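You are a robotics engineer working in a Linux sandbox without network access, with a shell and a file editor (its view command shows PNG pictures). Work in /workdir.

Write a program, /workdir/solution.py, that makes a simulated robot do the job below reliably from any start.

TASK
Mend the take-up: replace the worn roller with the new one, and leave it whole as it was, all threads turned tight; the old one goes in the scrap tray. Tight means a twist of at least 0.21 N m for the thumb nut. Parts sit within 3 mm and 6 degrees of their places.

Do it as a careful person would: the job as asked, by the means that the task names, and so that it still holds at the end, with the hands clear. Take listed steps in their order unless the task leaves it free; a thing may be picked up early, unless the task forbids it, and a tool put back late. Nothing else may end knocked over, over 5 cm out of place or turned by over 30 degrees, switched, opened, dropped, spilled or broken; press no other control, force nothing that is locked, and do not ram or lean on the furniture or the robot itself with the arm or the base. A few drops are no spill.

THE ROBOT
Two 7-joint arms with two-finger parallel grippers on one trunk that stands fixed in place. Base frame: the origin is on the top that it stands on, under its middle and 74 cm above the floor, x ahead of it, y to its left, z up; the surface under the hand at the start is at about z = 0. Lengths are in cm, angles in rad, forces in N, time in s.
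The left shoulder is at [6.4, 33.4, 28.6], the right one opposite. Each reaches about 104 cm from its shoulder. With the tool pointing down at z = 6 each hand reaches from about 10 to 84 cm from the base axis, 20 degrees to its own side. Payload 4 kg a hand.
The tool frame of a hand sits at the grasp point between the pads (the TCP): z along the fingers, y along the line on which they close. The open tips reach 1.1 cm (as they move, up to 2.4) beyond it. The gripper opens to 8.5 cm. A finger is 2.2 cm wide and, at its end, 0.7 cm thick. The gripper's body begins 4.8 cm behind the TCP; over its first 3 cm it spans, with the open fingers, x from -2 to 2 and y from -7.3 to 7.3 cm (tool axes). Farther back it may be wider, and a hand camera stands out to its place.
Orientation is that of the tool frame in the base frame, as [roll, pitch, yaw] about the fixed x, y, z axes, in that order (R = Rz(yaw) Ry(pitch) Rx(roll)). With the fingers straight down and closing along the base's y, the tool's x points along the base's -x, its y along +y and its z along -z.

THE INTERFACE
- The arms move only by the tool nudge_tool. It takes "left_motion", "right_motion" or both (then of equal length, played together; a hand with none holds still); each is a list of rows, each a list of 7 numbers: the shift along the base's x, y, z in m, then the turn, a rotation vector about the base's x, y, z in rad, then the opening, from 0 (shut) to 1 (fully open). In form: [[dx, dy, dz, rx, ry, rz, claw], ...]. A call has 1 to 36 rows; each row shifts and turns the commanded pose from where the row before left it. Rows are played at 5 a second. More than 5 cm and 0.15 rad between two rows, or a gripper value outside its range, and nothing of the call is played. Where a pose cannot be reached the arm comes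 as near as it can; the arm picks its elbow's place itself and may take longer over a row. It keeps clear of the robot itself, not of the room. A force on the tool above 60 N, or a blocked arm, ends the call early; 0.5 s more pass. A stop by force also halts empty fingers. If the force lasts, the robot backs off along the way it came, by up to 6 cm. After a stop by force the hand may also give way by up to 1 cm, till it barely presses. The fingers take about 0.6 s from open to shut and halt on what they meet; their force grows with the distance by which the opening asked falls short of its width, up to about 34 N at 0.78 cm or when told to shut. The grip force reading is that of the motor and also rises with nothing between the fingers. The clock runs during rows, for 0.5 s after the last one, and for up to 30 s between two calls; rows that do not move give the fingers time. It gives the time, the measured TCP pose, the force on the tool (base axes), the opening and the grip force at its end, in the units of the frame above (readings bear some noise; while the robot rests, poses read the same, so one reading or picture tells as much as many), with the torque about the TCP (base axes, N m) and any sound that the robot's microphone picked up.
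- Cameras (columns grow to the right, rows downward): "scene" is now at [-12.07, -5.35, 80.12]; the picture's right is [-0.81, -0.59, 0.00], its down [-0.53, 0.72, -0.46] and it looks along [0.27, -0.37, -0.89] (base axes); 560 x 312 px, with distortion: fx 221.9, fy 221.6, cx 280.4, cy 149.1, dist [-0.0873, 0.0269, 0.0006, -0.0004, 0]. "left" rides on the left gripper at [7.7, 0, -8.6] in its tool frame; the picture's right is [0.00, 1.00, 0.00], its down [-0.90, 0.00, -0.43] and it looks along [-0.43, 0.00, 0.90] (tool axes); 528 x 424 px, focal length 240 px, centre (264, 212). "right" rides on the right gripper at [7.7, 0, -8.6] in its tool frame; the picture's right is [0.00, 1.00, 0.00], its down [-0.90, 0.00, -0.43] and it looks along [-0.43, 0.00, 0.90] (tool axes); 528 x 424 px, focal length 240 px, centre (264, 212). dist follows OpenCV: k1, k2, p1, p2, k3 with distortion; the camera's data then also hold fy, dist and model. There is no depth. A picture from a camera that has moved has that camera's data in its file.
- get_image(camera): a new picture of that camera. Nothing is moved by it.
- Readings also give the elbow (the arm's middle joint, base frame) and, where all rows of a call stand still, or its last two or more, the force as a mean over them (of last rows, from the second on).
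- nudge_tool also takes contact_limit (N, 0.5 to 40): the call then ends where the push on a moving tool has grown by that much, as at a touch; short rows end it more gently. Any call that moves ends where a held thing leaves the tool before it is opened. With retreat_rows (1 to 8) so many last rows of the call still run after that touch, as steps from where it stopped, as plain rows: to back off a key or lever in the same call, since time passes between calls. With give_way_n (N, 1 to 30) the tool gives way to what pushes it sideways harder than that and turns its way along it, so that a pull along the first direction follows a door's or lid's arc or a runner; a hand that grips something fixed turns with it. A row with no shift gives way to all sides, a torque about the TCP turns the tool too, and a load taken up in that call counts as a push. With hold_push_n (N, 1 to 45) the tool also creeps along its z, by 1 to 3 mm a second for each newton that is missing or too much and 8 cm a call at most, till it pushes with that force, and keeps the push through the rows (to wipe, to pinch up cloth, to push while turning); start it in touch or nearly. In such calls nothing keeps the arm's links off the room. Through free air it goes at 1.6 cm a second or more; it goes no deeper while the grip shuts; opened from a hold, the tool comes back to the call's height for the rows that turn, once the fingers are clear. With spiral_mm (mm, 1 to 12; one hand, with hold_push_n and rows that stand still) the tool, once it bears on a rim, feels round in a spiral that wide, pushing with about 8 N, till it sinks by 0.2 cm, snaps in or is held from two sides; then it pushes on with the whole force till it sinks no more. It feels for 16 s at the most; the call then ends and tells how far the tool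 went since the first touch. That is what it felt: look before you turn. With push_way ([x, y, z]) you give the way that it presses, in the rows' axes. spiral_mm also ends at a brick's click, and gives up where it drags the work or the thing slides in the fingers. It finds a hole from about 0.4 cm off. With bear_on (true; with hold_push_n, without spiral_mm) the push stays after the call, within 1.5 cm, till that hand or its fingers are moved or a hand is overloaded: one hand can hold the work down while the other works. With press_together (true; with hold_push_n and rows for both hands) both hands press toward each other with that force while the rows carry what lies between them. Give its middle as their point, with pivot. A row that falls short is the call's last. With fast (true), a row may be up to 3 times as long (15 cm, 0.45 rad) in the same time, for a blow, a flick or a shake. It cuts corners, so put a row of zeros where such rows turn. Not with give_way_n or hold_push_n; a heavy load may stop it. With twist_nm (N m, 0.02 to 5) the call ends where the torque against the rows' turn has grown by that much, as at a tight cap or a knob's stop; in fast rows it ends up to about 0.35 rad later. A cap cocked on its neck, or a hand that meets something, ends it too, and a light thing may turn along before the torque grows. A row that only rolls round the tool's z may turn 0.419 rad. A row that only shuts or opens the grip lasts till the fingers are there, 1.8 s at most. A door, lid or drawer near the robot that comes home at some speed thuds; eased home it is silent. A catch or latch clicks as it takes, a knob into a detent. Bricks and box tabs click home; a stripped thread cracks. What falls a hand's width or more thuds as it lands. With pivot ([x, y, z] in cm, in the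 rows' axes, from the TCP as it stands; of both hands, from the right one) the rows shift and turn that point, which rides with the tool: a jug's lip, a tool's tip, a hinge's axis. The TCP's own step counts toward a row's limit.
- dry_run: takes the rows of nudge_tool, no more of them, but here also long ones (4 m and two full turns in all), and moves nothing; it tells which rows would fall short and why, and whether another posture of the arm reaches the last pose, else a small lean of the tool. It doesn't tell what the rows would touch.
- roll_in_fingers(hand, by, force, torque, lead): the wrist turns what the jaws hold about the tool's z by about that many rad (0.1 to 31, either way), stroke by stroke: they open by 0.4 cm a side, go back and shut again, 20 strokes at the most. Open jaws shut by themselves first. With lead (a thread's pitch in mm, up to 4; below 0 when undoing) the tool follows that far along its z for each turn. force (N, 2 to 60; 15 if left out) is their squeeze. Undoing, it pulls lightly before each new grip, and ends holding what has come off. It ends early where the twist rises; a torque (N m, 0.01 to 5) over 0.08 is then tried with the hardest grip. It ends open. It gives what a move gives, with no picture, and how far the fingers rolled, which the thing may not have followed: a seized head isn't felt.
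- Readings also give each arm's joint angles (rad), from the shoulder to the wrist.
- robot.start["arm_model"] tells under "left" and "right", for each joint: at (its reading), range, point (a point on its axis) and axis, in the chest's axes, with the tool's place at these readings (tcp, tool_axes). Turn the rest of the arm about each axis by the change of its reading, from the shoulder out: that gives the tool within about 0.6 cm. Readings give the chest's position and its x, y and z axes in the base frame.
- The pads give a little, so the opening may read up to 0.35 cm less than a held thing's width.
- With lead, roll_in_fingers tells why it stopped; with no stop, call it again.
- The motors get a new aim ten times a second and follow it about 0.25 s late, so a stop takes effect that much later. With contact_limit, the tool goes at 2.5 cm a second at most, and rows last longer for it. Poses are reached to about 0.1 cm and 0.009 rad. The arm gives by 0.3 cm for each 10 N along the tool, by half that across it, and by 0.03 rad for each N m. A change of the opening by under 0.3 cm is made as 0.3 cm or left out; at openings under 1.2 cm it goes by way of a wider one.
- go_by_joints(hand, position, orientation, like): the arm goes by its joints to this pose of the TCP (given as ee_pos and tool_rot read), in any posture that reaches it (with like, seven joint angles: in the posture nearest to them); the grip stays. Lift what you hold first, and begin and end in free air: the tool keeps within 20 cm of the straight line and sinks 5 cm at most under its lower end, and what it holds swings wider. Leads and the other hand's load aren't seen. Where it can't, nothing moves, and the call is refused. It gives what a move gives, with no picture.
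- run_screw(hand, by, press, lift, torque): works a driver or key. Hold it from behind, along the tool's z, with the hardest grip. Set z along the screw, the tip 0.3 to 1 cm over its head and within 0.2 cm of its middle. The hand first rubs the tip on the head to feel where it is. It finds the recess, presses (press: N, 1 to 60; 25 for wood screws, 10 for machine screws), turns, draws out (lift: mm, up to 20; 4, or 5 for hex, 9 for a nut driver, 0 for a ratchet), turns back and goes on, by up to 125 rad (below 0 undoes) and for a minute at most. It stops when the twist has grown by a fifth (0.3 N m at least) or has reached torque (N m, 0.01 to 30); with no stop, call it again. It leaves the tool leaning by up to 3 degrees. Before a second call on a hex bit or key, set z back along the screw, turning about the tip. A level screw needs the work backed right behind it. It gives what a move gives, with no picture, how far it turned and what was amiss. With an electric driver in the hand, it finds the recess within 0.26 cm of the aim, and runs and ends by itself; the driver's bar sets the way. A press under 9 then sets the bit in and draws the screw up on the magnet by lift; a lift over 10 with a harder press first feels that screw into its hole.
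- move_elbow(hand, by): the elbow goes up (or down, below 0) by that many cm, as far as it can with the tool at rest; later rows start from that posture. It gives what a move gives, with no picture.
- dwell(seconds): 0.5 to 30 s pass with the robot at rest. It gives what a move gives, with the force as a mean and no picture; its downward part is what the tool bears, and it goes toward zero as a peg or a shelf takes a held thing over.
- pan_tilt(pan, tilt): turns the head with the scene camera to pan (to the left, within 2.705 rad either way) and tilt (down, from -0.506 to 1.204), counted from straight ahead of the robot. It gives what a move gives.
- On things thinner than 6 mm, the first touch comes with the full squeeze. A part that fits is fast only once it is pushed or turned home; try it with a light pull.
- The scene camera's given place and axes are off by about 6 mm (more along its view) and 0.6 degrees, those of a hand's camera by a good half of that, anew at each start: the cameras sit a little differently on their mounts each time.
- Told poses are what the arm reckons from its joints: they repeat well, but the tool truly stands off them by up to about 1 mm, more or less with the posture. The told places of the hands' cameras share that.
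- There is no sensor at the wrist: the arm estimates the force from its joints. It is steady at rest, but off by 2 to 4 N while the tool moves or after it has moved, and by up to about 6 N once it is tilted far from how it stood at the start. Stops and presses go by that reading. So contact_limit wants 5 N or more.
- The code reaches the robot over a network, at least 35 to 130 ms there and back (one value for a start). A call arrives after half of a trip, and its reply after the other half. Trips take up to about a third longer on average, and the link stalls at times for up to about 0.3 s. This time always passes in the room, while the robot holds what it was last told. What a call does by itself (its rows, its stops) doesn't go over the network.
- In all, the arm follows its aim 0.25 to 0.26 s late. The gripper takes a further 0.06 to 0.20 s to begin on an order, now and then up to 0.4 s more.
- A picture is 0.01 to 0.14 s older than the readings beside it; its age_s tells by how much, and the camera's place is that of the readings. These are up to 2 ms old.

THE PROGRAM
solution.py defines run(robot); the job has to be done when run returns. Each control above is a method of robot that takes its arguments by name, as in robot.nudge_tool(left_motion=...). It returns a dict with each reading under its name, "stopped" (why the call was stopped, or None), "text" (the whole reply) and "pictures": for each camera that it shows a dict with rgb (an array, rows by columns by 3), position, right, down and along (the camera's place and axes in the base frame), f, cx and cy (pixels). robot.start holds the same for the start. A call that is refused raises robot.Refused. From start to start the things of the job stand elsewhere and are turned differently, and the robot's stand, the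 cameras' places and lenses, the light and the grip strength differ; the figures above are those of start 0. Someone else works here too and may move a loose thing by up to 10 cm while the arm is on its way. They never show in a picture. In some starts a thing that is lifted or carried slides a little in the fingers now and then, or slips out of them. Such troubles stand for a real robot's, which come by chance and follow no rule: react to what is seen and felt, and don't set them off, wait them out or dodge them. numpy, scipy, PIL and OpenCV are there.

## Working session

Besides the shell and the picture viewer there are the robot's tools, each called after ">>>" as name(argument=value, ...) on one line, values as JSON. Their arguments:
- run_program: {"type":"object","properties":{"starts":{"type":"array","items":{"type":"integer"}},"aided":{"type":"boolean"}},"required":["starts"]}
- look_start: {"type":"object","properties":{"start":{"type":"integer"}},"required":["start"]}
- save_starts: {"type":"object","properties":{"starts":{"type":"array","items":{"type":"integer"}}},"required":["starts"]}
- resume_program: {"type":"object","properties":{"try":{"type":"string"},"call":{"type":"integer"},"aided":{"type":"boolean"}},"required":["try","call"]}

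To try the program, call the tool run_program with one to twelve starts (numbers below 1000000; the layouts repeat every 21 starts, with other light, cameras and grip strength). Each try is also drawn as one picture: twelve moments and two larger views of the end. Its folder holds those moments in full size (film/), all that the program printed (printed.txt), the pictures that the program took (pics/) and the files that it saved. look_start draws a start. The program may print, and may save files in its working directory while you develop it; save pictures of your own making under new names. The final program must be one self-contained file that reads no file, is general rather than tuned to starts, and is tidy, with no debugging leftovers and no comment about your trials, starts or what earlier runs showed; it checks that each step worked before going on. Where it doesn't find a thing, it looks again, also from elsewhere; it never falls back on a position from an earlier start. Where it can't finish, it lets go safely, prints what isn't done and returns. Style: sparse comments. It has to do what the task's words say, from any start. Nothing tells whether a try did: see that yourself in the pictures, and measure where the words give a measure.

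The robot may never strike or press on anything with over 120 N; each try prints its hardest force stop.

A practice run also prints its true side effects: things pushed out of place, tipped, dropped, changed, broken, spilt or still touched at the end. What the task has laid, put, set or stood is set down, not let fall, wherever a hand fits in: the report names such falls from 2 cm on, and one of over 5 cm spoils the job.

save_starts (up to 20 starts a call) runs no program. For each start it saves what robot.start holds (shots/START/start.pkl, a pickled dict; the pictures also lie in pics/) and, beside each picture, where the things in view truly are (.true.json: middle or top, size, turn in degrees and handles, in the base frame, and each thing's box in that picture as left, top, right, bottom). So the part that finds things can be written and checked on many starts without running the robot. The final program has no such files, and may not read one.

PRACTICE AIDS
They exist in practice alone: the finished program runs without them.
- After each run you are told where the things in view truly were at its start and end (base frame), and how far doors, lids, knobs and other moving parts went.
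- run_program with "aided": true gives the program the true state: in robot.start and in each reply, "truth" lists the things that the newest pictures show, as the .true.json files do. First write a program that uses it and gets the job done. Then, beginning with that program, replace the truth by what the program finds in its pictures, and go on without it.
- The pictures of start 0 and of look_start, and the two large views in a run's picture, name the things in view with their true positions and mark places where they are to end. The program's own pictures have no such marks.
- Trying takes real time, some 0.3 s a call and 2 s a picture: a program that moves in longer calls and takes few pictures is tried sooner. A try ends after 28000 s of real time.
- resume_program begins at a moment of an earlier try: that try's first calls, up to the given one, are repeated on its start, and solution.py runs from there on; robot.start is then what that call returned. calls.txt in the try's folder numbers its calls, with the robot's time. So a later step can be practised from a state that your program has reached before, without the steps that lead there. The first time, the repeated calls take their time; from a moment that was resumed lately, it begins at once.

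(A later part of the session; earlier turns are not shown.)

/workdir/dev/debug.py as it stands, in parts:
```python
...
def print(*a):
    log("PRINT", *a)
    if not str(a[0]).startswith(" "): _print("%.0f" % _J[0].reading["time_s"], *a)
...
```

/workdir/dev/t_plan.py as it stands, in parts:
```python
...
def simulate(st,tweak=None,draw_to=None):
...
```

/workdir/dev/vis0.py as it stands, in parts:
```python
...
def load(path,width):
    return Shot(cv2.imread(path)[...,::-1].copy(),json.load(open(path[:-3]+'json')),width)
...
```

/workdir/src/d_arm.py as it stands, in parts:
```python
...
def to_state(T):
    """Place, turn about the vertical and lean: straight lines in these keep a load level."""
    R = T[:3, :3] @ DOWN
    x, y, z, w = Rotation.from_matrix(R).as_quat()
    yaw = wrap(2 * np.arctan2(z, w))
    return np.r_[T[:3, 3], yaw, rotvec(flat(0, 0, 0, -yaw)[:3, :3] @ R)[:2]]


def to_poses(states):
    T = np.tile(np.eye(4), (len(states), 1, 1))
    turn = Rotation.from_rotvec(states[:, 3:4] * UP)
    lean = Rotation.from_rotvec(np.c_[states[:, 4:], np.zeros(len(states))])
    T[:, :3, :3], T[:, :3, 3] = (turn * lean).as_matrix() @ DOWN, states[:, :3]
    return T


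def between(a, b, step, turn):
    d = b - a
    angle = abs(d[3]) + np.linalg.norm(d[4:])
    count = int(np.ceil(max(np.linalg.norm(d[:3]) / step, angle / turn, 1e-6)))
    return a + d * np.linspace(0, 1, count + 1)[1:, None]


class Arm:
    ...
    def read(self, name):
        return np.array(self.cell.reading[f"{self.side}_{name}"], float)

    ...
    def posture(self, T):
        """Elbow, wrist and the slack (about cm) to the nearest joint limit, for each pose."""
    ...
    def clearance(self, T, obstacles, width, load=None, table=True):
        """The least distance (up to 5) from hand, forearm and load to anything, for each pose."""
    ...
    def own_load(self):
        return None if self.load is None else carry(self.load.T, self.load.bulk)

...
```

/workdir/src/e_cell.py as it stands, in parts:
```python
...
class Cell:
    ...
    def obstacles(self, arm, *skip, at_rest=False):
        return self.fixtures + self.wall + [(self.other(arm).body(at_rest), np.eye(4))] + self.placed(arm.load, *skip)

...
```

View /tmp/m.png

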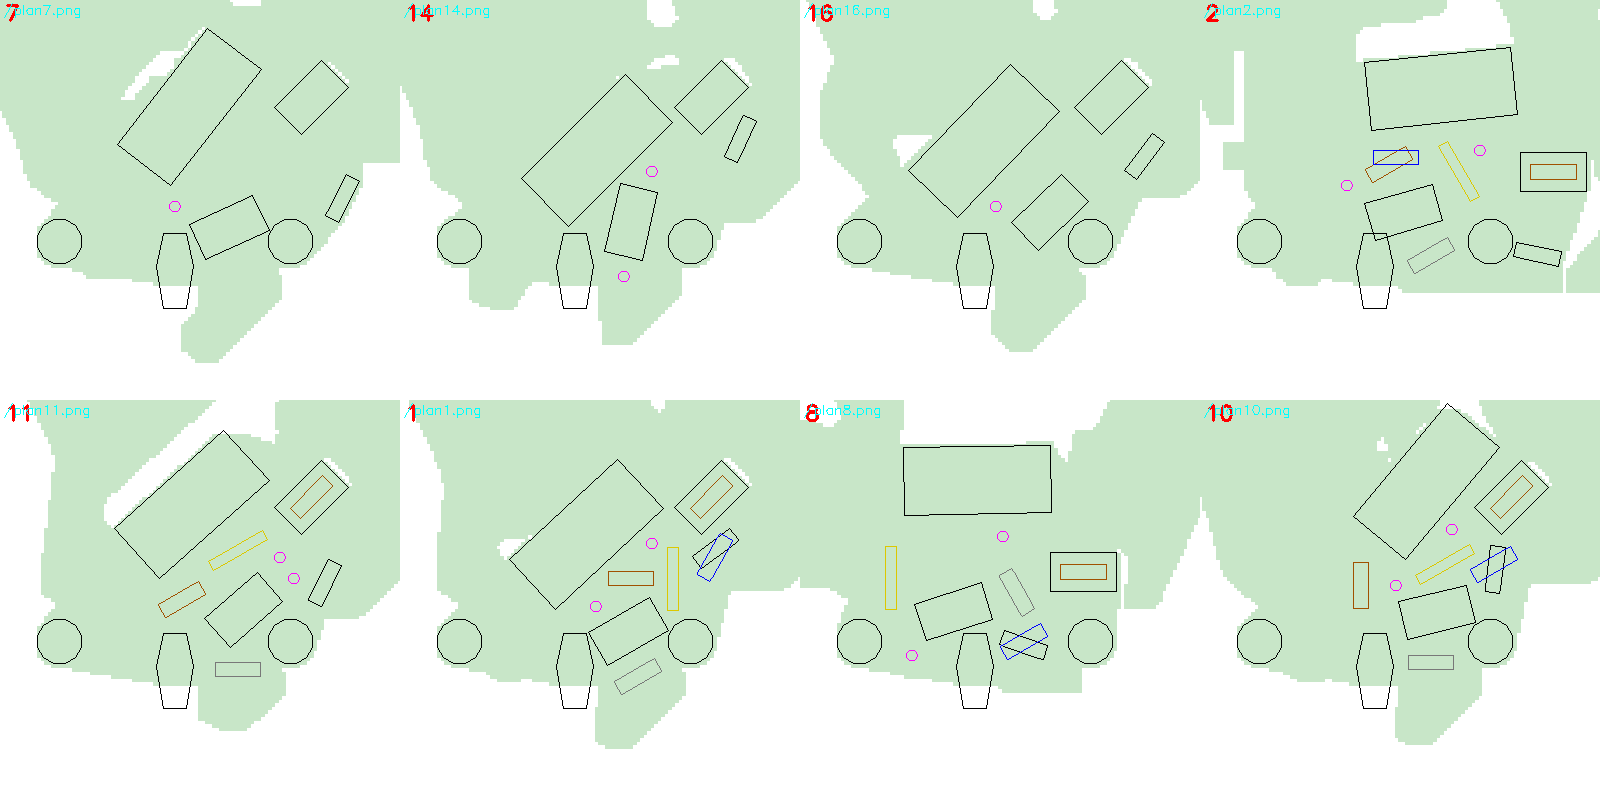

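```bash
cd /workdir && export OMP_NUM_THREADS=1 OPENBLAS_NUM_THREADS=1 && cat > dev/x5.py <<'E'
__name__='x'
exec(open('/workdir/dev/t_plan.py').read())
go=Arm.go
class Stop(Exception): pass
def go2(s,goal,then=()):
    if go(s,goal,then): return True
    P=builtins.print; j=s.cell; np.set_printoptions(precision=1,suppress=True,linewidth=200)
    ends=np.stack([to_state(s.tool),to_state(goal)]); T=to_poses(ends); ob=j.obstacles(s); w=max(s.width,s.claw*8.5)
    P(s.side,s.load and s.load.name,(ends*[1,1,1,57.3,57.3,57.3]).round().tolist(),'clear',s.clearance(T,ob,w,s.own_load()),'slack',s.posture(T)[2])
    for e in ends:
        S=to_poses(between(e,e+[0,0,24,0,0,0],3,1)); P('  up clear',s.clearance(S,ob,w,s.own_load()),'slack',s.posture(S)[2])
    raise Stop
Arm.go=go2
for st in map(int,sys.argv[1:]):
    try: simulate(st)
    except Stop: builtins.print(st,'^')
E
python3 dev/x5.py 1 2 6 10 11 20
```

```text
left new roller [[33.0, -40.0, 6.0, -52.0, -12.0, -8.0], [9.0, -15.0, 18.0, -59.0, -12.0, -8.0]] clear [2.5 1.6] slack [ 0.1 10.4]
  up clear [4.5 5.  5.  5.  5.  5.  4.2 3.4] slack [-0.2 -0.7 -1.4 -2.1 -2.9 -3.9 -5.  -6.1]
  up clear [4.6 5.  5.  5.  5.  5.  5.  5. ] slack [12.2 14.  15.8 17.4 15.6 13.7 11.9 10. ]
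1 ^
right None [[30.0, -2.0, 11.0, 90.0, -0.0, 25.0], [51.0, -57.0, 38.0, -30.0, 0.0, 0.0]] clear [4.3 4.1] slack [15.   5.5]
  up clear [ 5.   5.   5.   4.1  1.4 -1.4 -4.1 -6.8] slack [13.6 12.1 10.5  9.   7.3  5.7  4.   2.2]
  up clear [4.1 4.1 4.1 4.1 4.1 4.1 4.1 4.1] slack [  3.4   1.1  -1.7  -6.   -8.9  -9.5  -9.9 -10.4]
2 ^
left new roller [[21.0, -42.0, 6.0, -64.0, -12.0, -8.0], [13.0, -19.0, 18.0, -55.0, -12.0, -8.0]] clear [2.5 1.6] slack [ 0.6 11.5]
  up clear [ 2.   1.   0.1 -0.7 -1.6 -1.2 -2.  -2.2] slack [ 0.2 -0.3 -0.9 -1.7 -2.5 -3.5 -4.6 -5.7]
  up clear [4.6 4.7 4.7 5.  5.  5.  5.  5. ] slack [13.2 14.9 16.6 16.6 14.8 13.  11.1  9.2]
6 ^
left new roller [[27.0, -34.0, 6.0, -7.0, -0.0, -0.0], [14.0, -18.0, 18.0, -76.0, -0.0, -0.0]] clear [2.5 1.6] slack [ 1.3 17. ]
  up clear [ 2.6  1.5  0.7 -0.2 -1.1 -0.7 -0.3 -0.1] slack [ 0.9  0.3 -0.4 -1.1 -2.  -3.  -4.2 -5.4]
  up clear [4.5 4.9 4.9 5.  5.  5.  5.  5. ] slack [15.5 13.8 12.1 10.3  8.5  6.6  4.6  2.4]
10 ^
left None [[24.0, -34.0, 11.0, -71.0, -0.0, 0.0], [15.0, -20.0, 21.0, 131.0, 0.0, 0.0]] clear [2.4 2.4] slack [1.7 6.1]
  up clear [1.8 1.1 0.9 1.7 1.4 2.1 1.4 0.8] slack [ 1.1  0.3 -0.5 -1.5 -2.6 -3.8 -5.1 -6.4]
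  up clear [2.4 2.4 2.4 3.8 4.2 5.  5.  5.  5. ] slack [ 6.1  6.1  6.1  6.1  6.1  5.5  3.6  1.4 -1.1]
11 ^
left new roller [[22.0, -40.0, 6.0, -53.0, -12.0, -8.0], [13.0, -18.0, 18.0, -34.0, -12.0, -8.0]] clear [2.5 1.6] slack [ 3.3 10.1]
  up clear [ 2.6  1.8  0.9  0.4  0.7 -0.1 -0.1 -0.9] slack [ 2.9  2.4  1.8  1.   0.1 -0.9 -2.  -3.2]
  up clear [4.6 4.6 4.6 5.  5.  5.  5.  5. ] slack [11.8 13.6 15.3 17.1 16.  14.2 12.3 10.4]
20 ^
```

```bash
cd /workdir && wc -l src/*.py dev/*.py && cat src/a_geometry.py src/b_models.py
```

```text
   172 src/a_geometry.py
   166 src/b_models.py
   207 src/c_vision.py
   236 src/d_arm.py
   263 src/e_cell.py
   398 src/f_job.py
    59 dev/ba.py
    87 dev/debug.py
    14 dev/e1.py
    20 dev/e2.py
    26 dev/e3.py
     9 dev/e4.py
    43 dev/e5.py
    34 dev/e6.py
    30 dev/e7.py
    15 dev/e8.py
     6 dev/ed.py
    50 dev/lib0.py
    11 dev/meas.py
    47 dev/offline.py
    21 dev/shapes_par.py
    41 dev/t_plan.py
    16 dev/t_start.py
    32 dev/top.py
    22 dev/up.py
    64 dev/vis0.py
    67 dev/x1.py
     3 dev/x2.py
     7 dev/x3.py
    13 dev/x4.py
    16 dev/x5.py
  2195 total
"""Mend the take-up: swap its worn roller for the new one. Lengths are in cm."""
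import copy
import functools
import itertools

import cv2
import numpy as np
from scipy.spatial import ConvexHull
from scipy.spatial.transform import Rotation

UP = np.array([0.0, 0.0, 1.0])


class Trouble(Exception):
    """A step did not work out."""


class Setback(Trouble):
    """A try at a step did not work out, and another one may."""


# ---------------------------------------------------------------- poses and solids

def pose(at=(0, 0, 0), turn=(0, 0, 0)):
    T = np.eye(4)
    T[:3, :3] = Rotation.from_rotvec(np.array(turn, float)).as_matrix()
    T[:3, 3] = at
    return T


def flat(x, y, z=0.0, yaw=0.0):
    return pose((x, y, z), (0, 0, yaw))


def inv(T):
    return np.linalg.inv(T)


def carry(T, points):
    return points @ T[:3, :3].T + T[:3, 3]


def heading(T):
    return np.arctan2(T[1, 0], T[0, 0])


def rotvec(R):
    return Rotation.from_matrix(R[..., :3, :3]).as_rotvec()


def wrap(angle, period=2 * np.pi):
    return (angle + period / 2) % period - period / 2


def unit(v):
    return v / np.maximum(np.linalg.norm(v, axis=-1, keepdims=True), 1e-9)


def gap(A, B):
    return np.linalg.norm(A[:3, 3] - B[:3, 3])


def raised(T, by):
    return pose(UP * by) @ T


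class Solid:
    """A convex piece: its corners, face planes and edges."""

    def __init__(self, corners, colour=None, drawn=True):
        self.corners, self.colour, self.drawn = np.array(corners, float), colour, drawn
        self.middle = self.corners.mean(0)
        self.radius = np.linalg.norm(self.corners - self.middle, axis=1).max()
        hull = ConvexHull(self.corners)
        self.planes = np.unique(hull.equations.round(5) + 0.0, axis=0)
        self.edges = []
        for i, j in itertools.product(range(len(hull.simplices) if drawn else 0), range(3)):
            k = hull.neighbors[i, j]
            n, m = hull.equations[i, :3], hull.equations[k, :3]
            if i < k and n @ m < 0.9999:
                a, b = self.corners[np.delete(hull.simplices[i], j)]
                self.edges.append((a, b, n, m))


def corners(x, y, z):
    return np.array(list(itertools.product(x, y, z)), float)


def box(x, y, z, colour=None, drawn=True):
    return Solid(corners(x, y, z), colour, drawn)


def ring(radius, count=24):
    a = np.arange(count) * 2 * np.pi / count
    return np.stack([np.cos(a), np.sin(a)], 1) * np.reshape(radius, (-1, 1))


def rod(axis, span, radius, colour=None, at=(0, 0, 0), drawn=True, sides=24):
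    ends = [np.insert(ring(radius, sides), axis, s, axis=1) for s in span]
    return Solid(np.vstack(ends) + at, colour, drawn)


def limb(a, b, radius):
    ball = radius * unit(np.delete(corners(*[(-1, 0, 1)] * 3), 13, axis=0))
    return Solid(np.vstack([a + ball, b + ball]), drawn=False)


def loop(points, normal):
    """Edges of a closed outline that is drawn on a face."""
    return [(a, b, np.array(normal, float), None) for a, b in zip(points, np.roll(points, -1, 0))]


def circle(x, y, z, radius, side=1):
    return loop(np.insert(ring(radius, 16), 2, 0, axis=1) + (x, y, z), UP * side)


class Shape:
    """Solids, with points along their edges for matching to pictures."""

    def __init__(self, solids, outlines=(), spacing=0.25):
        self.solids, self.outlines = solids, list(outlines)
        self.colours = np.array([s.colour or "" for s in solids])
        self.corners = np.vstack([s.corners for s in solids])
        self.low, self.high = self.corners.min(0), self.corners.max(0)
        rows = []
        for a, b, n, m in [e for s in solids for e in s.edges] + self.outlines:
            count = int(np.ceil(np.linalg.norm(b - a) / spacing))
            crease = m is None or n @ m < 0.8
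            for t in (np.arange(count) + 0.5) / count:
                rows.append(np.r_[a + t * (b - a), unit(b - a), n, n if m is None else m, crease])
        self.rows = np.array(rows).reshape(-1, 13)

    def edges_from(self, eye):
        """Points and directions of the edges that face an eye at this place."""
        r = self.rows
        sight = unit(eye - r[:, :3])
        a, b = (sight * r[:, 6:9]).sum(1) > 0, (sight * r[:, 9:12]).sum(1) > 0
        keep = np.where(r[:, 12] > 0, a | b, a != b)
        return r[keep, :3], r[keep, 3:6]

    def depth(self, eye, points, shrink=0.0):
        """Where the sight lines to the points first meet each solid (1 is at the point)."""
        first, sight = np.full((len(self.solids), len(points)), np.inf), points - eye
        lines = unit(sight)
        for row, s in zip(first, self.solids):
            to_middle = s.middle - eye
            near = np.flatnonzero(to_middle @ to_middle - (lines @ to_middle) ** 2 < (s.radius + 0.1) ** 2)
            start = s.planes[:, :3] @ eye + s.planes[:, 3] + shrink
            slope = sight[near] @ s.planes[:, :3].T
            t = -start / np.where(np.abs(slope) < 1e-9, 1e-9, slope)
            enter = np.where(slope < -1e-9, t, 0).max(1)
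            hit = enter < np.where(slope >= -1e-9, t, np.inf).min(1)
            row[near[hit]] = enter[hit]
        return first

    def distance(self, points, within):
        """A lower bound of each point's distance, close where it is under `within`."""
        d = np.linalg.norm(np.maximum(np.maximum(self.low - points, points - self.high), 0), axis=-1)
        near = d < within
        if near.any():
            p = points[near]
            exact = np.min([(p @ s.planes[:, :3].T + s.planes[:, 3]).max(-1) for s in self.solids], 0)
            d[near] = np.where(d[near] > 0, np.maximum(d[near], exact), exact)
        return d


def joined(members):
    """One shape out of several, each at its pose."""
    solids = [Solid(carry(T, s.corners), s.colour, s.drawn) for shape, T in members for s in shape.solids]
    outlines = [(carry(T, a), carry(T, b), T[:3, :3] @ n, None)
                for shape, T in members for a, b, n, _ in shape.outlines]
    return Shape(solids, outlines)


# ---------------------------------------------------------------- what things look like

STUD_X, STUD_TOP, POST_TOP, PITCH, THREAD = 7.5, 12.9, 10.1, 0.15, 0.9


def frame_shape():
    solids = [box((-10, 10), (-5.47, 5.47), (0, 1.57), "green")]
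    for s in (-1, 1):
        post = [corners((s * 6.6, s * 8.4), (-3, 3), (1.57, 9.1)),
                corners((s * 6.83, s * 8.4), (-3, 3), (POST_TOP,))]
        solids += [Solid(np.vstack(post), "green"),
                   rod(2, (POST_TOP, STUD_TOP - 0.05), 0.37, None, (s * STUD_X, 0, 0))]
        for t in (-1, 1):
            lip = [corners((s * 5.55, s * 6.6), (t * 2.15, t * 3), (1.57, 8.8)),
                   corners((s * 5.55, s * 6.6), (t * 2.45, t * 3), (9.75,))]
            solids.append(Solid(np.vstack(lip), "green"))
    return Shape(solids)


def roller_shape(colour):
    solids = [Solid(np.vstack([corners((s * 5.33, s * 6.55), (-2.11, 2.11), (-1.91, 1.91)),
                               corners((s * 5.33, s * 6.55), (-1.91, 1.91), (-2.11, 2.11))]), "cream")
              for s in (-1, 1)]
    if colour == "brown":
        solids += [rod(0, (s * 1.73, s * 4.95), 1.9, colour) for s in (-1, 1)]
        solids.append(rod(0, (-1.73, 1.73), 1.8, "cream"))
    else:
        solids.append(rod(0, (-4.95, 4.95), 1.9, colour))
    return Shape(solids)


def bar_shape():
    holes = [e for s in (-1, 1) for t in (-1, 1) for e in circle(s * STUD_X, 0, t * 0.6, 0.5, t)]
    return Shape([box((-9, 9), (-1.49, 1.49), (-0.6, 0.6), "yellow")], holes)


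def nut_shape():
    star = ring(1.57 - 0.09 * np.cos(np.arange(48) * np.pi / 3), 48)
    outlines = loop(np.insert(star, 2, 1.1, axis=1), UP) + loop(np.insert(star, 2, -0.4, axis=1), -UP)
    outlines += circle(0, 0, 1.1, 0.4) + circle(0, 0, -1.1, 0.4, -1)
    return Shape([rod(2, (-0.4, 1.1), 1.5, "dark", drawn=False), rod(2, (-1.1, -0.4), 0.8, "yellow")],
                 outlines, spacing=0.15)


def tray_shape():
    foot, rim = corners((-1, 1), (-1, 1), (0,)) * (9.1, 5.1, 1), corners((-1, 1), (-1, 1), (1,)) * (9.5, 5.5, 2.8)
    walls = [np.vstack([foot[side], rim[side]]) for side in ([0, 1], [2, 3], [0, 2], [1, 3])]
    return Shape([Solid(np.vstack([w, w - 0.3 * np.sign(w) * (1, 1, 0)]), "red") for w in walls]
                 + [box((-9, 9), (-5, 5), (0, 0.4), "red", drawn=False)])


def leaflet_shape():
    """A card that leans on its strut, with the three boldest of its figures."""
    card = pose((0, -9.65, 0), (np.radians(63.1), 0, 0))
    sheet = carry(card, corners((-21, 21), (0, 29.7), (0,)))
    figures = [((-18.5, -11.5), (16.5, 21.5)), ((-8.5, 3.5), (3, 10)), ((6, 19.3), (3, 10.5))]
    solids = [Solid(carry(card, corners(x, y, (0, 0.02))), "ink", drawn=False) for x, y in figures]
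    solids += [Solid(carry(card, corners((8.5, 17), (5.3, 8), (0, 0.04))), "yellow", drawn=False),
               Solid(np.vstack([sheet, corners((-21, 21), (9.65,), (0,))]), drawn=False)]
    return Shape(solids, loop(sheet[[0, 2, 3, 1]], card[:3, 2]), spacing=1.0)


def mast_shape():
    return Shape([rod(2, (0, 9), 5.2, at=(-1, 0, 0), drawn=False, sides=12),
                  box((-13, 8.4), (-3.2, 3.2), (8.8, 12.8), drawn=False),
                  limb(np.array([-1.5, 0, 12.6]), np.array([-15.5, 0, 73]), 2.6)])


def tip_reach(width):
    """How far the finger tips stand beyond the TCP at this opening."""
    return 1.1 + 5.3 * (np.sqrt(1 - (width / 11.43 - 0.085) ** 2) - 0.752)


@functools.lru_cache(None)
def gripper_shape(width):
    w, tip = width / 2, tip_reach(width)
    palm = [corners((-1.6, 1.6), (-3.3, 3.3), (-5.2,)), np.insert(ring(3.9, 12), 2, -8.0, axis=1)]
    solids = [Solid(np.vstack(palm), drawn=False)]
    for s in (-1, 1):
        link = [(w + 0.1, tip - 3.9), (w + 1.3, tip - 3.0), (w + 3.2, tip - 4.3), (6.3, -8), (0.6, -8)]
        solids += [box((-1.15, 1.15), (s * w, s * (w + 1.2)), (tip - 3.9, tip), drawn=False),
                   Solid([(x, s * y, z) for x in (-1.95, 1.95) for y, z in link], drawn=False)]
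    return Shape(solids)


def hand_balls(width):
    """The hand, its camera and the wrist as balls: x, y, z, radius in the tool frame."""
    w, tip = width / 2, tip_reach(width)
    balls = [(0, 0, -9, 4.0), (0, 0, -13, 4.5), (0, 0, -18, 4.6), (0, 0, -24, 4.8), (0, 0, -31, 5.5),
             (7.6, 0, -9.8, 1.7), (-4.2, 0, -8.8, 1.6), (-4.2, 0, -11, 1.6)]
    for s in (-1, 1):
        balls += [(x, s * (w + 0.4), tip - back, 0.4 + 0.1 * (back > 1))
                  for x in (-0.7, 0.7) for back in (0.4, 1.5, 2.6)]
        balls += [(0, s * (w + 1.7), tip - 4.9, 1.7), (-0.7, s * 5.3, -7, 1.9), (0.7, s * 5.3, -7, 1.9)]
    return np.array(balls)


DOWN = np.diag([1.0, -1.0, -1.0])


def tool_pose(at, yaw, pitch=0.0):
    """Fingers down and the camera toward yaw; pitch lifts the camera's side."""
    T = flat(*at, yaw)
    T[:3, :3] = T[:3, :3] @ DOWN
    return T @ pose(turn=(0, pitch, 0))


def grasps(yaws, leans, pitches, backs, height=0.0):
    """Tool poses in a part's frame (angles in degrees), and how far back each is from the best one."""
    options = list(itertools.product(np.radians(yaws), np.radians(leans), np.radians(pitches), backs))
    poses = [pose(UP * height, (lean, 0, 0)) @ tool_pose((0, 0, 0), yaw, pitch) @ pose(-back * UP)
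             for yaw, lean, pitch, back in options]
    return np.array(poses), np.array([back - backs[0] for *_, back in options])


class Thing:
    """A thing on the bench. Its pose T is in the base frame, or in its holder's if it has one."""

    def __init__(self, name, shape, period=np.pi, tumbles=()):
        self.name, self.shape, self.period = name, shape, period
        turns = [pose(turn=(angle, 0, 0)) for angle in (0, *tumbles)]
        self.attitudes = [raised(T, -carry(T, shape.corners)[:, 2].min()) for T in turns]
        counts = np.ceil((shape.high - shape.low) / 2.5).astype(int) + 1
        self.bulk = corners(*[np.linspace(*span) for span in zip(shape.low, shape.high, counts)])
        self.size = np.linalg.norm((shape.high - shape.low)[:2])
        self.T = self.holder = None

    @property
    def where(self):
        return self.T if self.holder is None else self.holder.where @ self.T

    def put(self, where, holder=None):
        self.T, self.holder = where if holder is None else inv(holder.where) @ where, holder

    def resting(self, T):
        """The nearest pose in which it lies on the bench."""
        rest = max(self.attitudes, key=lambda A: A[2, :3] @ T[2, :3])
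        return flat(*T[:2, 3], 0, heading(T @ inv(rest))) @ rest


class Part(Thing):
    """A part of the take-up. Its middle is at the entry height when it meets the frame from above."""

    def __init__(self, name, shape, width, holds, seat, entry, **options):
        super().__init__(name, shape, **options)
        self.width, (self.grasps, self.grasp_costs), self.seat, self.entry = width, holds, seat, entry
        self.booked = None


def roller(name, colour, height):
    holds = grasps((0, 180), (0, -12, 12, -24, 24), (0, -8, 8, -16, 16, -25, 25, -35, 35), (1.3, 1.7))
    return Part(name, roller_shape(colour), 3.75, holds, flat(0, 0, height), POST_TOP + 2.1)


def bridge_bar():
    holds = grasps((0, 180), (0,), (0, -12, 12, -24, 24), (2.0, 2.3, 2.6))
    return Part("bridge bar", bar_shape(), 3.0, holds, flat(0, 0, POST_TOP + 0.6), STUD_TOP + 0.6)


def thumb_nut(name, end):
    pitches = [s * p for p in (0, 20, 35, 45, 55, 90, 125, 135, 145, 180) for s in (-1, 1)][1:-1]
    holds = grasps(range(0, 360, 30), (0,), pitches, (1.4, 1.8, 2.2, 2.6), height=0.35)
    return Part(name, nut_shape(), 3.15, holds, flat(end * STUD_X, 0, POST_TOP + 2.3), STUD_TOP + 1.1,
                period=np.pi / 4, tumbles=(np.pi / 2, np.pi))
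```

```bash
cd /workdir && cat src/c_vision.py src/d_arm.py
```

```text
# ---------------------------------------------------------------- seeing

# Lightness, red over green and green over blue (the bench top has 1, 0, 0), then their tolerances.
COLOURS = {"yellow": ((0.95, 0.24, 0.70), (0.70, 0.25, 0.42)),
           "green": ((0.55, -0.20, 0.05), (0.50, 0.13, 0.16)),
           "red": ((0.68, 1.05, -0.03), (0.70, 0.60, 0.30)),
           "blue": ((0.80, -0.58, -0.28), (0.80, 0.42, 0.26)),
           "dark": ((0.33, 0.02, -0.04), (0.33, 0.16, 0.20)),
           "brown": ((0.48, 0.27, 0.15), (0.40, 0.20, 0.16)),
           "ink": ((0.35, -0.10, 0.05), (0.35, 0.70, 0.60)),
           "bench": ((1.1, 0.0, 0.0), (0.75, 0.11, 0.11)),
           "cream": ((1.25, 0.04, 0.08), (0.80, 0.09, 0.055))}


def colour_signs(rgb):
    """For each colour a map from -1 (not there) to 1; "shiny" is where the light changes fast."""
    smooth = cv2.GaussianBlur(rgb.astype(np.float32), (0, 0), 0.8) + 4
    light = smooth.mean(2)
    plain = (np.ptp(smooth, axis=2) < 0.3 * light) & (light >= np.percentile(light, 40))
    r, g, b = (smooth / np.median(smooth[plain] if plain.any() else smooth[0], 0)).transpose(2, 0, 1)
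    light = (r + g + b) / 3
    tint = np.dstack([light, (r - g) / light, (g - b) / light])
    signs = {name: 3 - 3 * np.linalg.norm((tint - middle) / spread, axis=2)
             for name, (middle, spread) in COLOURS.items()}
    signs["shiny"] = cv2.morphologyEx(np.log(light), cv2.MORPH_GRADIENT, np.ones((7, 7))) / 0.1 - 2
    return {name: np.clip(sign, -1, 1).astype(np.float32) for name, sign in signs.items()}


def sample(image, uv, method=cv2.INTER_LINEAR):
    uv = uv.astype(np.float32)
    return cv2.remap(image, uv[..., 0], uv[..., 1], method, borderMode=cv2.BORDER_REPLICATE)


class Shot:
    """A picture freed of distortion. Screens are (shape, pose) pairs that may hide things in it."""

    STEP = 4

    def __init__(self, picture, screens, fix):
        self.f, self.centre = picture["f"], np.array([picture["cx"], picture["cy"]]) - 0.5
        rgb = np.asarray(picture["rgb"])
        if picture.get("dist") is not None:
            lens, ideal = (np.array([[self.f, 0, self.centre[0]], [0, fy, self.centre[1]], [0, 0, 1]])
                           for fy in (picture["fy"], self.f))
            rgb = cv2.undistort(rgb, lens, np.array(picture["dist"], float), None, ideal)
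        axes = np.array([picture["right"], picture["down"], picture["along"]]).T
        self.told = pose(picture["position"], rotvec(axes))
        self.camera = self.told @ fix
        self.size = np.array(rgb.shape[1::-1])
        self.tone = cv2.GaussianBlur(np.sqrt(rgb.astype(np.float32) / 255 + 0.02), (0, 0), 0.7)
        self.signs = colour_signs(rgb)
        self.grid = np.dstack(np.meshgrid(*[np.arange(0, n + self.STEP, self.STEP) for n in self.size]))
        self.robot = np.full(self.grid.shape[:2], np.inf)
        self.robot = cv2.erode(self.depths(screens), np.ones((3, 3)))

    def project(self, points, camera=None):
        p = carry(inv(self.camera if camera is None else camera), points)
        return p[..., :2] / np.maximum(p[..., 2:], 0.5) * self.f + self.centre, p[..., 2]

    def layers(self, shape, T):
        """The depth of each solid of a shape on the coarse grid of pixels."""
        rays = np.insert((self.grid.reshape(-1, 2) - self.centre) / self.f, 2, 1, axis=1)
        to_shape = inv(T) @ self.camera
        return shape.depth(to_shape[:3, 3], carry(to_shape, rays)).reshape(-1, *self.grid.shape[:2])

    def depths(self, screens):
        return np.min([self.robot] + [self.layers(*screen).min(0) for screen in screens], 0)

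    def shows(self, uv, depth, nearest):
        inside = (depth > 2) & (uv > 4).all(-1) & (uv < self.size - 5).all(-1)
        cell = np.rint(np.clip(uv, 0, self.size - 1) / self.STEP).astype(int)
        return inside & (depth < nearest[cell[..., 1], cell[..., 0]])

    def edges(self, shape, T, screens):
        """The shape's edge points that should show, their pixels and the normals there."""
        eye = self.camera[:3, 3]
        local, along = shape.edges_from(carry(inv(T), eye))
        points = carry(T, local)
        uv, depth = self.project(points)
        tangent = self.project(carry(T, local + 0.01 * along))[0] - uv
        seen = self.shows(uv, depth, self.robot) & (np.linalg.norm(tangent, axis=1) * depth > 0.0025 * self.f)
        for other, place in [(shape, T), *screens]:
            shrink, slack = (0.03, 0.12) if other is shape else (-0.03, 0.25)
            first = other.depth(carry(inv(place), eye), carry(inv(place), points[seen]), shrink).min(0)
            seen[seen] = first > 1 - slack / depth[seen]
        return local[seen], uv[seen], unit(tangent[seen])[:, ::-1] * (-1, 1)

    def nearest_edges(self, uv, normals, reach):
        """How far along each normal the likeliest edge lies, and how strong it is."""
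        steps = np.arange(-reach - 1, reach + 1.01, 0.5)
        line = uv[:, None] + steps[:, None] * normals[:, None]
        sideways = normals[:, None, ::-1] * (1, -1)
        profile = sum(sample(self.tone, line + s * sideways, cv2.INTER_CUBIC) for s in (-1, 0, 1)) / 3
        slope = np.linalg.norm(profile[:, 2:] - profile[:, :-2], axis=2)
        before, here, after, steps = slope[:, :-2], slope[:, 1:-1], slope[:, 2:], steps[2:-2]
        strength = np.where((here >= before) & (here > after), np.minimum(here / 0.1, 1), 0)
        best = np.arange(len(uv)), (strength * np.exp(-0.5 * (steps / (0.6 * reach)) ** 2)).argmax(1)
        peak = 0.25 * (before - after)[best] / np.minimum((before - 2 * here + after)[best], -1e-6)
        return steps[best[1]] + np.clip(peak, -0.25, 0.25), strength[best]

    def likeness(self, shape, T, screens):
        """From 0 to 1: how well outline and colours bear out a shape at this pose."""
        _, uv, normals = self.edges(shape, T, screens)
        if len(uv) < min(0.1 * len(shape.rows), 60):
            return 0.0
        offset, strength = self.nearest_edges(uv, normals, 2)
        outline = (np.exp(-0.5 * offset ** 2) * np.minimum(strength / 0.25, 1)).mean()
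        layers = self.layers(shape, T)
        seen = self.shows(self.grid, layers.min(0), self.depths(screens))
        votes = [self.signs[c][v, u] for c, (u, v) in zip(shape.colours[layers.argmin(0)[seen]], self.grid[seen]) if c]
        return outline * min(1, 0.8 + 0.8 * np.mean(votes)) if votes else 0.0

    def candidates(self, thing, screens, around, radius, count=4):
        """Resting poses at which each colour of the thing shows in its place and not round it."""
        size = np.linalg.norm((thing.shape.high - thing.shape.low)[:2])
        cell, reach = np.clip(size / 40, 0.35, 1.0), radius + size / 2 + 2
        steps = np.arange(-reach, reach, cell)
        places = np.dstack(np.meshgrid(around[0] + steps, around[1] + steps))
        nearest = self.depths(screens)

        @functools.lru_cache(None)
        def from_above(colour, height):
            uv, depth = self.project(np.insert(places, 2, height, axis=2))
            return sample(self.signs[colour], uv) * self.shows(uv, depth, nearest)

        def vote(colour, levels, yaw):
            total = 0.0
            for height, weights in levels.items():
                turn = cv2.getRotationMatrix2D((len(weights) // 2,) * 2, -np.degrees(yaw), 1)
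                total += cv2.filter2D(from_above(colour, height), -1, cv2.warpAffine(weights, turn, weights.shape))
            return total

        found = []
        for rest in thing.attitudes:
            marks = top_view(thing.shape, rest, cell)
            period = thing.period if abs(rest[2, 2]) > 0.9 else 2 * np.pi
            yaws = np.arange(0, period, np.clip(4 * cell / size, 0.1, 0.5))
            scores = np.array([sum(share * (1 + vote(colour, inside, yaw)) * (1 - vote(colour, rim, yaw)) / 4
                                   for colour, share, inside, rim in marks) for yaw in yaws])
            score, turn = scores.max(0), yaws[scores.argmax(0)]
            peaks = (score == cv2.dilate(score, np.ones((5, 5)))) & (score > 0.33)
            peaks &= np.linalg.norm(places - around[:2], axis=2) < radius
            found += [(s, flat(*p, 0, a) @ rest) for s, p, a in zip(score[peaks], places[peaks], turn[peaks])]
        return sorted(found, key=lambda f: -f[0])[:count]


def top_view(shape, T, cell):
    """For each colour seen from above: its share, then its cells and those round it, by height."""
    half = int(np.linalg.norm(np.maximum(-shape.low, shape.high)[:2]) / cell) + 5
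    steps = np.arange(-half, half + 1) * cell
    ground = corners(steps, steps, (0,))[:, [1, 0, 2]]
    heights = 1e4 * (1 - shape.depth(carry(inv(T), 1e4 * UP), carry(inv(T), ground)))
    top = np.maximum(heights.max(0), -1).reshape(len(steps), -1)
    colours = shape.colours[heights.argmax(0)].reshape(top.shape)
    patches = {str(c): np.where(colours == c, top, -1) for c in np.unique(colours[top >= 0]) if c}
    total = sum(np.sqrt((patch >= 0).sum()) for patch in patches.values())

    def by_height(cells, height):
        level = np.round(height / (2 * cell)) * 2 * cell
        return {h: np.float32((cells & (level == h)) / cells.sum()) for h in np.unique(level[cells])}

    marks = []
    for colour, patch in patches.items():
        near, far = (cv2.dilate(patch, np.ones((n, n))) for n in (3, 7))
        marks.append((colour, np.sqrt((patch >= 0).sum()) / total,
                      by_height(patch >= 0, patch), by_height((far >= 0) & (near < 0), far)))
    return marks


def refine(shape, T, shots, screens, spread, reaches=(7, 4, 2.5, 2), axes=np.eye(4), camera_spread=(1e-5,) * 6):
    """Fit a shape's edges to pictures. Returns its pose and a correction of the camera's.

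    The spreads say how far each may be off: shifts, then turns, the shape's along the given axes.
    """
    middle = pose(T[:3, 3], rotvec(axes))
    spreads, x = np.r_[spread, camera_spread], np.zeros(12)
    cameras = [shot.camera for shot in shots]

    def placed(x):
        return middle @ pose(x[:3], x[3:6]) @ inv(middle) @ T, pose(x[6:9], x[9:])

    for reach in reaches:
        matches, weights = [], []
        for shot, camera in zip(shots, cameras):
            view = copy.copy(shot)
            view.camera = camera @ placed(x)[1]
            points, uv, normals = view.edges(shape, placed(x)[0], screens)
            if len(points):
                offset, strength = view.nearest_edges(uv, normals, reach)
                matches.append((shot, camera, points, uv + offset[:, None] * normals, normals))
                weights.append(strength)
        if not matches:
            break

        def misses(x):
            place, fix = placed(x)
            return np.concatenate([((shot.project(carry(place, points), camera @ fix)[0] - uv) * normals).sum(1)
                                   for shot, camera, points, uv, normals in matches])

        slopes = (np.stack([misses(x + 1e-5 * e) for e in np.eye(12)], 1) - misses(x)[:, None]) / 1e-5
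        for _ in range(4):
            miss = misses(x)
            weighted = slopes.T * np.concatenate(weights) / (1 + (miss / (0.25 * reach)) ** 2) / 1.5
            x -= np.linalg.solve(weighted @ slopes + np.diag(spreads ** -2), weighted @ miss + x / spreads ** 2)
    return placed(x)


# ---------------------------------------------------------------- moving an arm

FULL_OPENING = 8.5


def to_state(T):
    """Place, turn about the vertical and lean: straight lines in these keep a load level."""
    R = T[:3, :3] @ DOWN
    x, y, z, w = Rotation.from_matrix(R).as_quat()
    yaw = wrap(2 * np.arctan2(z, w))
    return np.r_[T[:3, 3], yaw, rotvec(flat(0, 0, 0, -yaw)[:3, :3] @ R)[:2]]


def to_poses(states):
    T = np.tile(np.eye(4), (len(states), 1, 1))
    turn = Rotation.from_rotvec(states[:, 3:4] * UP)
    lean = Rotation.from_rotvec(np.c_[states[:, 4:], np.zeros(len(states))])
    T[:, :3, :3], T[:, :3, 3] = (turn * lean).as_matrix() @ DOWN, states[:, :3]
    return T


def between(a, b, step, turn):
    d = b - a
    angle = abs(d[3]) + np.linalg.norm(d[4:])
    count = int(np.ceil(max(np.linalg.norm(d[:3]) / step, angle / turn, 1e-6)))
    return a + d * np.linspace(0, 1, count + 1)[1:, None]


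class Arm:
    def __init__(self, cell, side):
        self.cell, self.side = cell, side
        model = cell.robot.start["arm_model"][side]
        joints = np.array(model["point"])
        self.shoulder = np.array([*joints[0, :2], joints[1, 2]]) + cell.reading["chest position"]
        self.upper, self.fore, self.wrist = np.linalg.norm(
            np.diff([joints[1], joints[3], joints[5], model["tcp"]], axis=0), axis=1)
        self.column = Shape([rod(2, (0, self.shoulder[2] + 4), 6.4, at=self.shoulder * (1, 1, 0), drawn=False)])
        self.claw = float(np.clip(self.width / FULL_OPENING, 0, 1))
        self.load, self.refused = None, []
        self.camera_fix = np.eye(4)
        self.rest = self.tool

    def read(self, name):
        return np.array(self.cell.reading[f"{self.side}_{name}"], float)

    @property
    def tool(self):
        return pose(self.read("ee_pos"), Rotation.from_euler("xyz", self.read("tool_rot")).as_rotvec())

    where = tool

    @property
    def width(self):
        return float(self.read("gripper_width"))

    def body(self, at_rest=False):
        T = self.rest if at_rest else self.tool
        elbow = self.posture(T[None])[0][0] if at_rest else self.read("elbow")
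        wrist = carry(T, -self.wrist * UP)
        return Shape([limb(self.shoulder, elbow, 5.8), limb(elbow, wrist, 5.5),
                      limb(wrist, carry(T, -11 * UP), 5.0), limb(*carry(T, corners((0,), (-3.5, 3.5), (-3,))), 4.5),
                      limb(*carry(T, corners((3, 7.6), (0,), (-9.8,))), 2.0)])

    # ---- what the arm can do, reckoned for its elbow-up posture

    def posture(self, T):
        """Elbow, wrist and the slack (about cm) to the nearest joint limit, for each pose."""
        x, z = T[:, :3, 0], T[:, :3, 2]
        wrist = T[:, :3, 3] - self.wrist * z
        span = np.linalg.norm(wrist - self.shoulder, axis=1)
        along = unit(wrist - self.shoulder)
        side = unit(np.cross(UP, along))
        foot = np.clip((span ** 2 + self.upper ** 2 - self.fore ** 2) / (2 * span), -self.upper, self.upper)
        elbow = (self.shoulder + along * foot[:, None]
                 + np.cross(along, side) * np.sqrt(self.upper ** 2 - foot ** 2)[:, None])
        fore = unit(wrist - elbow)
        hinge = unit(np.cross(fore, z))
        bend = np.arccos(np.clip((fore * z).sum(1), -1, 1))
        roll = np.arctan2((x * hinge).sum(1), (x * np.cross(z, hinge)).sum(1))
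        swing = np.arctan2(along[:, 1], along[:, 0])
        slack = np.min([span - 25.2, self.upper + self.fore - 1.2 - span, 20 * (1.95 - bend), 20 * (bend - 0.2),
                        20 * (2.9 - np.abs(roll)), 20 * (2.9 - np.abs(swing)), 20 * (hinge * side).sum(1),
                        np.linalg.norm((wrist - self.shoulder)[:, :2], axis=1) - 15], 0)
        return elbow, wrist, slack

    def clearance(self, T, obstacles, width, load=None, table=True):
        """The least distance (up to 5) from hand, forearm and load to anything, for each pose."""
        balls = hand_balls(width)
        if load is not None:
            balls = np.vstack([balls, np.c_[load, np.zeros(len(load))]])
        points = np.einsum("nij,mj->nmi", T[:, :3, :3], balls[:, :3]) + T[:, None, :3, 3]
        elbow, wrist, _ = self.posture(T)
        forearm = wrist[:, None] + (elbow - wrist)[:, None] * np.linspace(0.2, 1, 5)[:, None]
        points, radii = np.concatenate([points, forearm], 1), np.r_[balls[:, 3], [5.0] * 5]
        least = np.minimum((points[..., 2] - radii).min(1), 5) if table else np.full(len(T), 5.0)
        for shape, place in obstacles:
            least = np.minimum(least, (shape.distance(carry(inv(place), points), radii + 5) - radii).min(1))
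        return least

    def own_load(self):
        return None if self.load is None else carry(self.load.T, self.load.bulk)

    # ---- playing rows

    def rows(self, poses, claw=None):
        """Rows through these poses from the first on, without piling up rounding errors."""
        poses = np.array(poses)
        shifts = np.diff((poses[:, :3, 3] - poses[0, :3, 3]).round(2), axis=0) / 100
        turns = rotvec(poses[1:, :3, :3] @ poses[:-1, :3, :3].transpose(0, 2, 1))
        return np.c_[shifts, turns, np.full(len(shifts), self.claw if claw is None else claw)].tolist()

    def still(self, count=1):
        return [[0.0] * 6 + [self.claw]] * count

    def closing(self, width):
        return [[0.0] * 6 + [float(np.clip(width / FULL_OPENING, 0, 1))]]

    def turning(self, angle, rise=0.0, claw=0.0):
        count = int(np.ceil(abs(angle) / 0.4))
        heights = np.diff(np.linspace(0, rise, count + 1).round(2)) / 100
        return [[0, 0, z, 0, 0, angle / count, claw] for z in heights]

    def play(self, rows, **options):
        """True if all rows were played."""
        for i in range(0, len(rows), 36):
            reply = self.cell.call("nudge_tool", **{f"{self.side}_motion": rows[i:i + 36]}, **options)
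            self.claw = rows[i:i + 36][-1][6]
            if self.load and (self.width < self.load.width - 1 or "left the tool" in (reply["stopped"] or "")):
                raise Setback(f"the {self.let_go().name} slipped out of the fingers")
            if reply["stopped"] or "out of reach" in reply["text"]:
                return False
        return True

    def let_go(self):
        part, self.load = self.load, None
        part.put(part.where)
        return part

    def set_opening(self, width):
        self.play(self.closing(width))

    def line(self, goal, step=2.0, start=None):
        a, b = to_state(self.tool if start is None else start), to_state(goal)
        b[3] = a[3] + wrap(b[3] - a[3])
        return self.rows(to_poses(np.vstack([a, between(a, b, step, 0.12)])))

    def slide(self, goal, step=2.0, **options):
        return self.play(self.line(goal, step), **options)

    def settle(self, goal, within=0.04, arm=2.0):
        """Work the tool onto a pose; `arm` is how far from the TCP the error counts."""
        for _ in range(6):
            T = self.tool
            off = np.linalg.norm((goal[:3, 3] - T[:3, 3]) * (1, 1, 0.3))
            if off < within and arm * np.linalg.norm(rotvec(inv(T) @ goal)) < within:
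                return
            self.play(self.line(goal, 1.0) + self.still())

    # ---- routes

    def routes(self, goal):
        """Clear routes to a pose as lists of states, the short and low ones first."""
        a, b = to_state(self.tool), to_state(goal)
        obstacles, load = self.cell.obstacles(self), self.own_load()
        width = max(self.width, self.claw * FULL_OPENING)

        def measure(states):
            T = to_poses(states)
            return np.stack([self.clearance(T, obstacles, width, load), self.posture(T)[2]])

        ends = np.stack([a, b])
        at_ends = measure(ends)

        @functools.lru_cache(None)
        def clear(p, q):
            states = between(np.array(p), np.array(q), 1.5, 0.1)
            away = np.linalg.norm(states[:, None, :3] - ends[:, :3], axis=2)
            allowed = (at_ends[:, None] - 0.2 + 0.1 * away).min(2)
            return (measure(states) >= np.minimum([[margin], [0.0]], allowed)).all()

        rng, paths = np.random.default_rng(0), []
        for turns in (-1, 0, 1):
            end = b + 2 * np.pi * turns * np.eye(6)[3]
            if abs(end[3] - a[3]) > 2.6 * np.pi:
                continue
            paths.append([a, end])
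            for z in [max(a[2], b[2]) + dz for dz in (0, 3, 6, 10, 14, 19, 25, 32) if max(a[2], b[2]) + dz < 50]:
                up, over = np.r_[a[:2], z, a[3:]], np.r_[end[:2], z, end[3:]]
                paths.append([a, up, over, end])
                for _ in range(70):
                    via = up + (over - up) * rng.uniform(0, 1)
                    via[:2] += rng.normal(0, 11, 2)
                    first, last = via.copy(), via.copy()
                    if rng.random() < 0.5:
                        first[3:], last[3:] = a[3:], end[3:]
                    paths.append([a, up, first, last, over, end])

        def cost(path):
            d = np.diff(path, axis=0)
            return (np.linalg.norm(d[:, :3] * (1, 1, 1.5), axis=1) + 4 * np.abs(d[:, 3])).sum() + 3 * len(path)

        paths.sort(key=cost)
        for margin in (2.0, 1.0):
            clear.cache_clear()
            for path in paths:
                if all(clear(tuple(p), tuple(q)) for p, q in zip(path, path[1:])):
                    yield [p for i, p in enumerate(path) if i == 0 or np.abs(p - path[i - 1]).max() > 1e-3]

    def reaches(self, states):
        """Ask the robot whether the arm can go through these states."""
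        fine = [states[:1]] + [between(p, q, 15, 0.7) for p, q in zip(states, states[1:])]
        rows = self.rows(to_poses(np.vstack(fine)))
        try:
            return "every row is in reach" in self.cell.robot.dry_run(**{f"{self.side}_motion": rows})["text"]
        except self.cell.robot.Refused:
            return False

    def go(self, goal, then=()):
        """Go to a pose round all obstacles; False, unmoved, unless it and those in `then` are in reach."""
        for path in itertools.islice(self.routes(goal), 6):
            check = np.array([path[-1], *map(to_state, then)])
            check[:, 3] = np.unwrap(check[:, 3])
            if not self.reaches([*path[:-1], *check]):
                continue
            states = [path[0]]
            for p, q in zip(path, path[1:]):
                leg = between(p, q, 3.0 if self.load else 4.0, 0.14)
                before = leg[-2] if len(leg) > 1 else p
                states += [*leg[:-1], 0.3 * before + 0.7 * q, q, q]
            if not self.play(self.rows(to_poses(np.array(states)))) and gap(self.tool, goal) > 1:
                raise Setback(f"the {self.side} arm was stopped on its way")
            return True
        self.refused.append(then[0] if len(then) else goal)
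        return False
```

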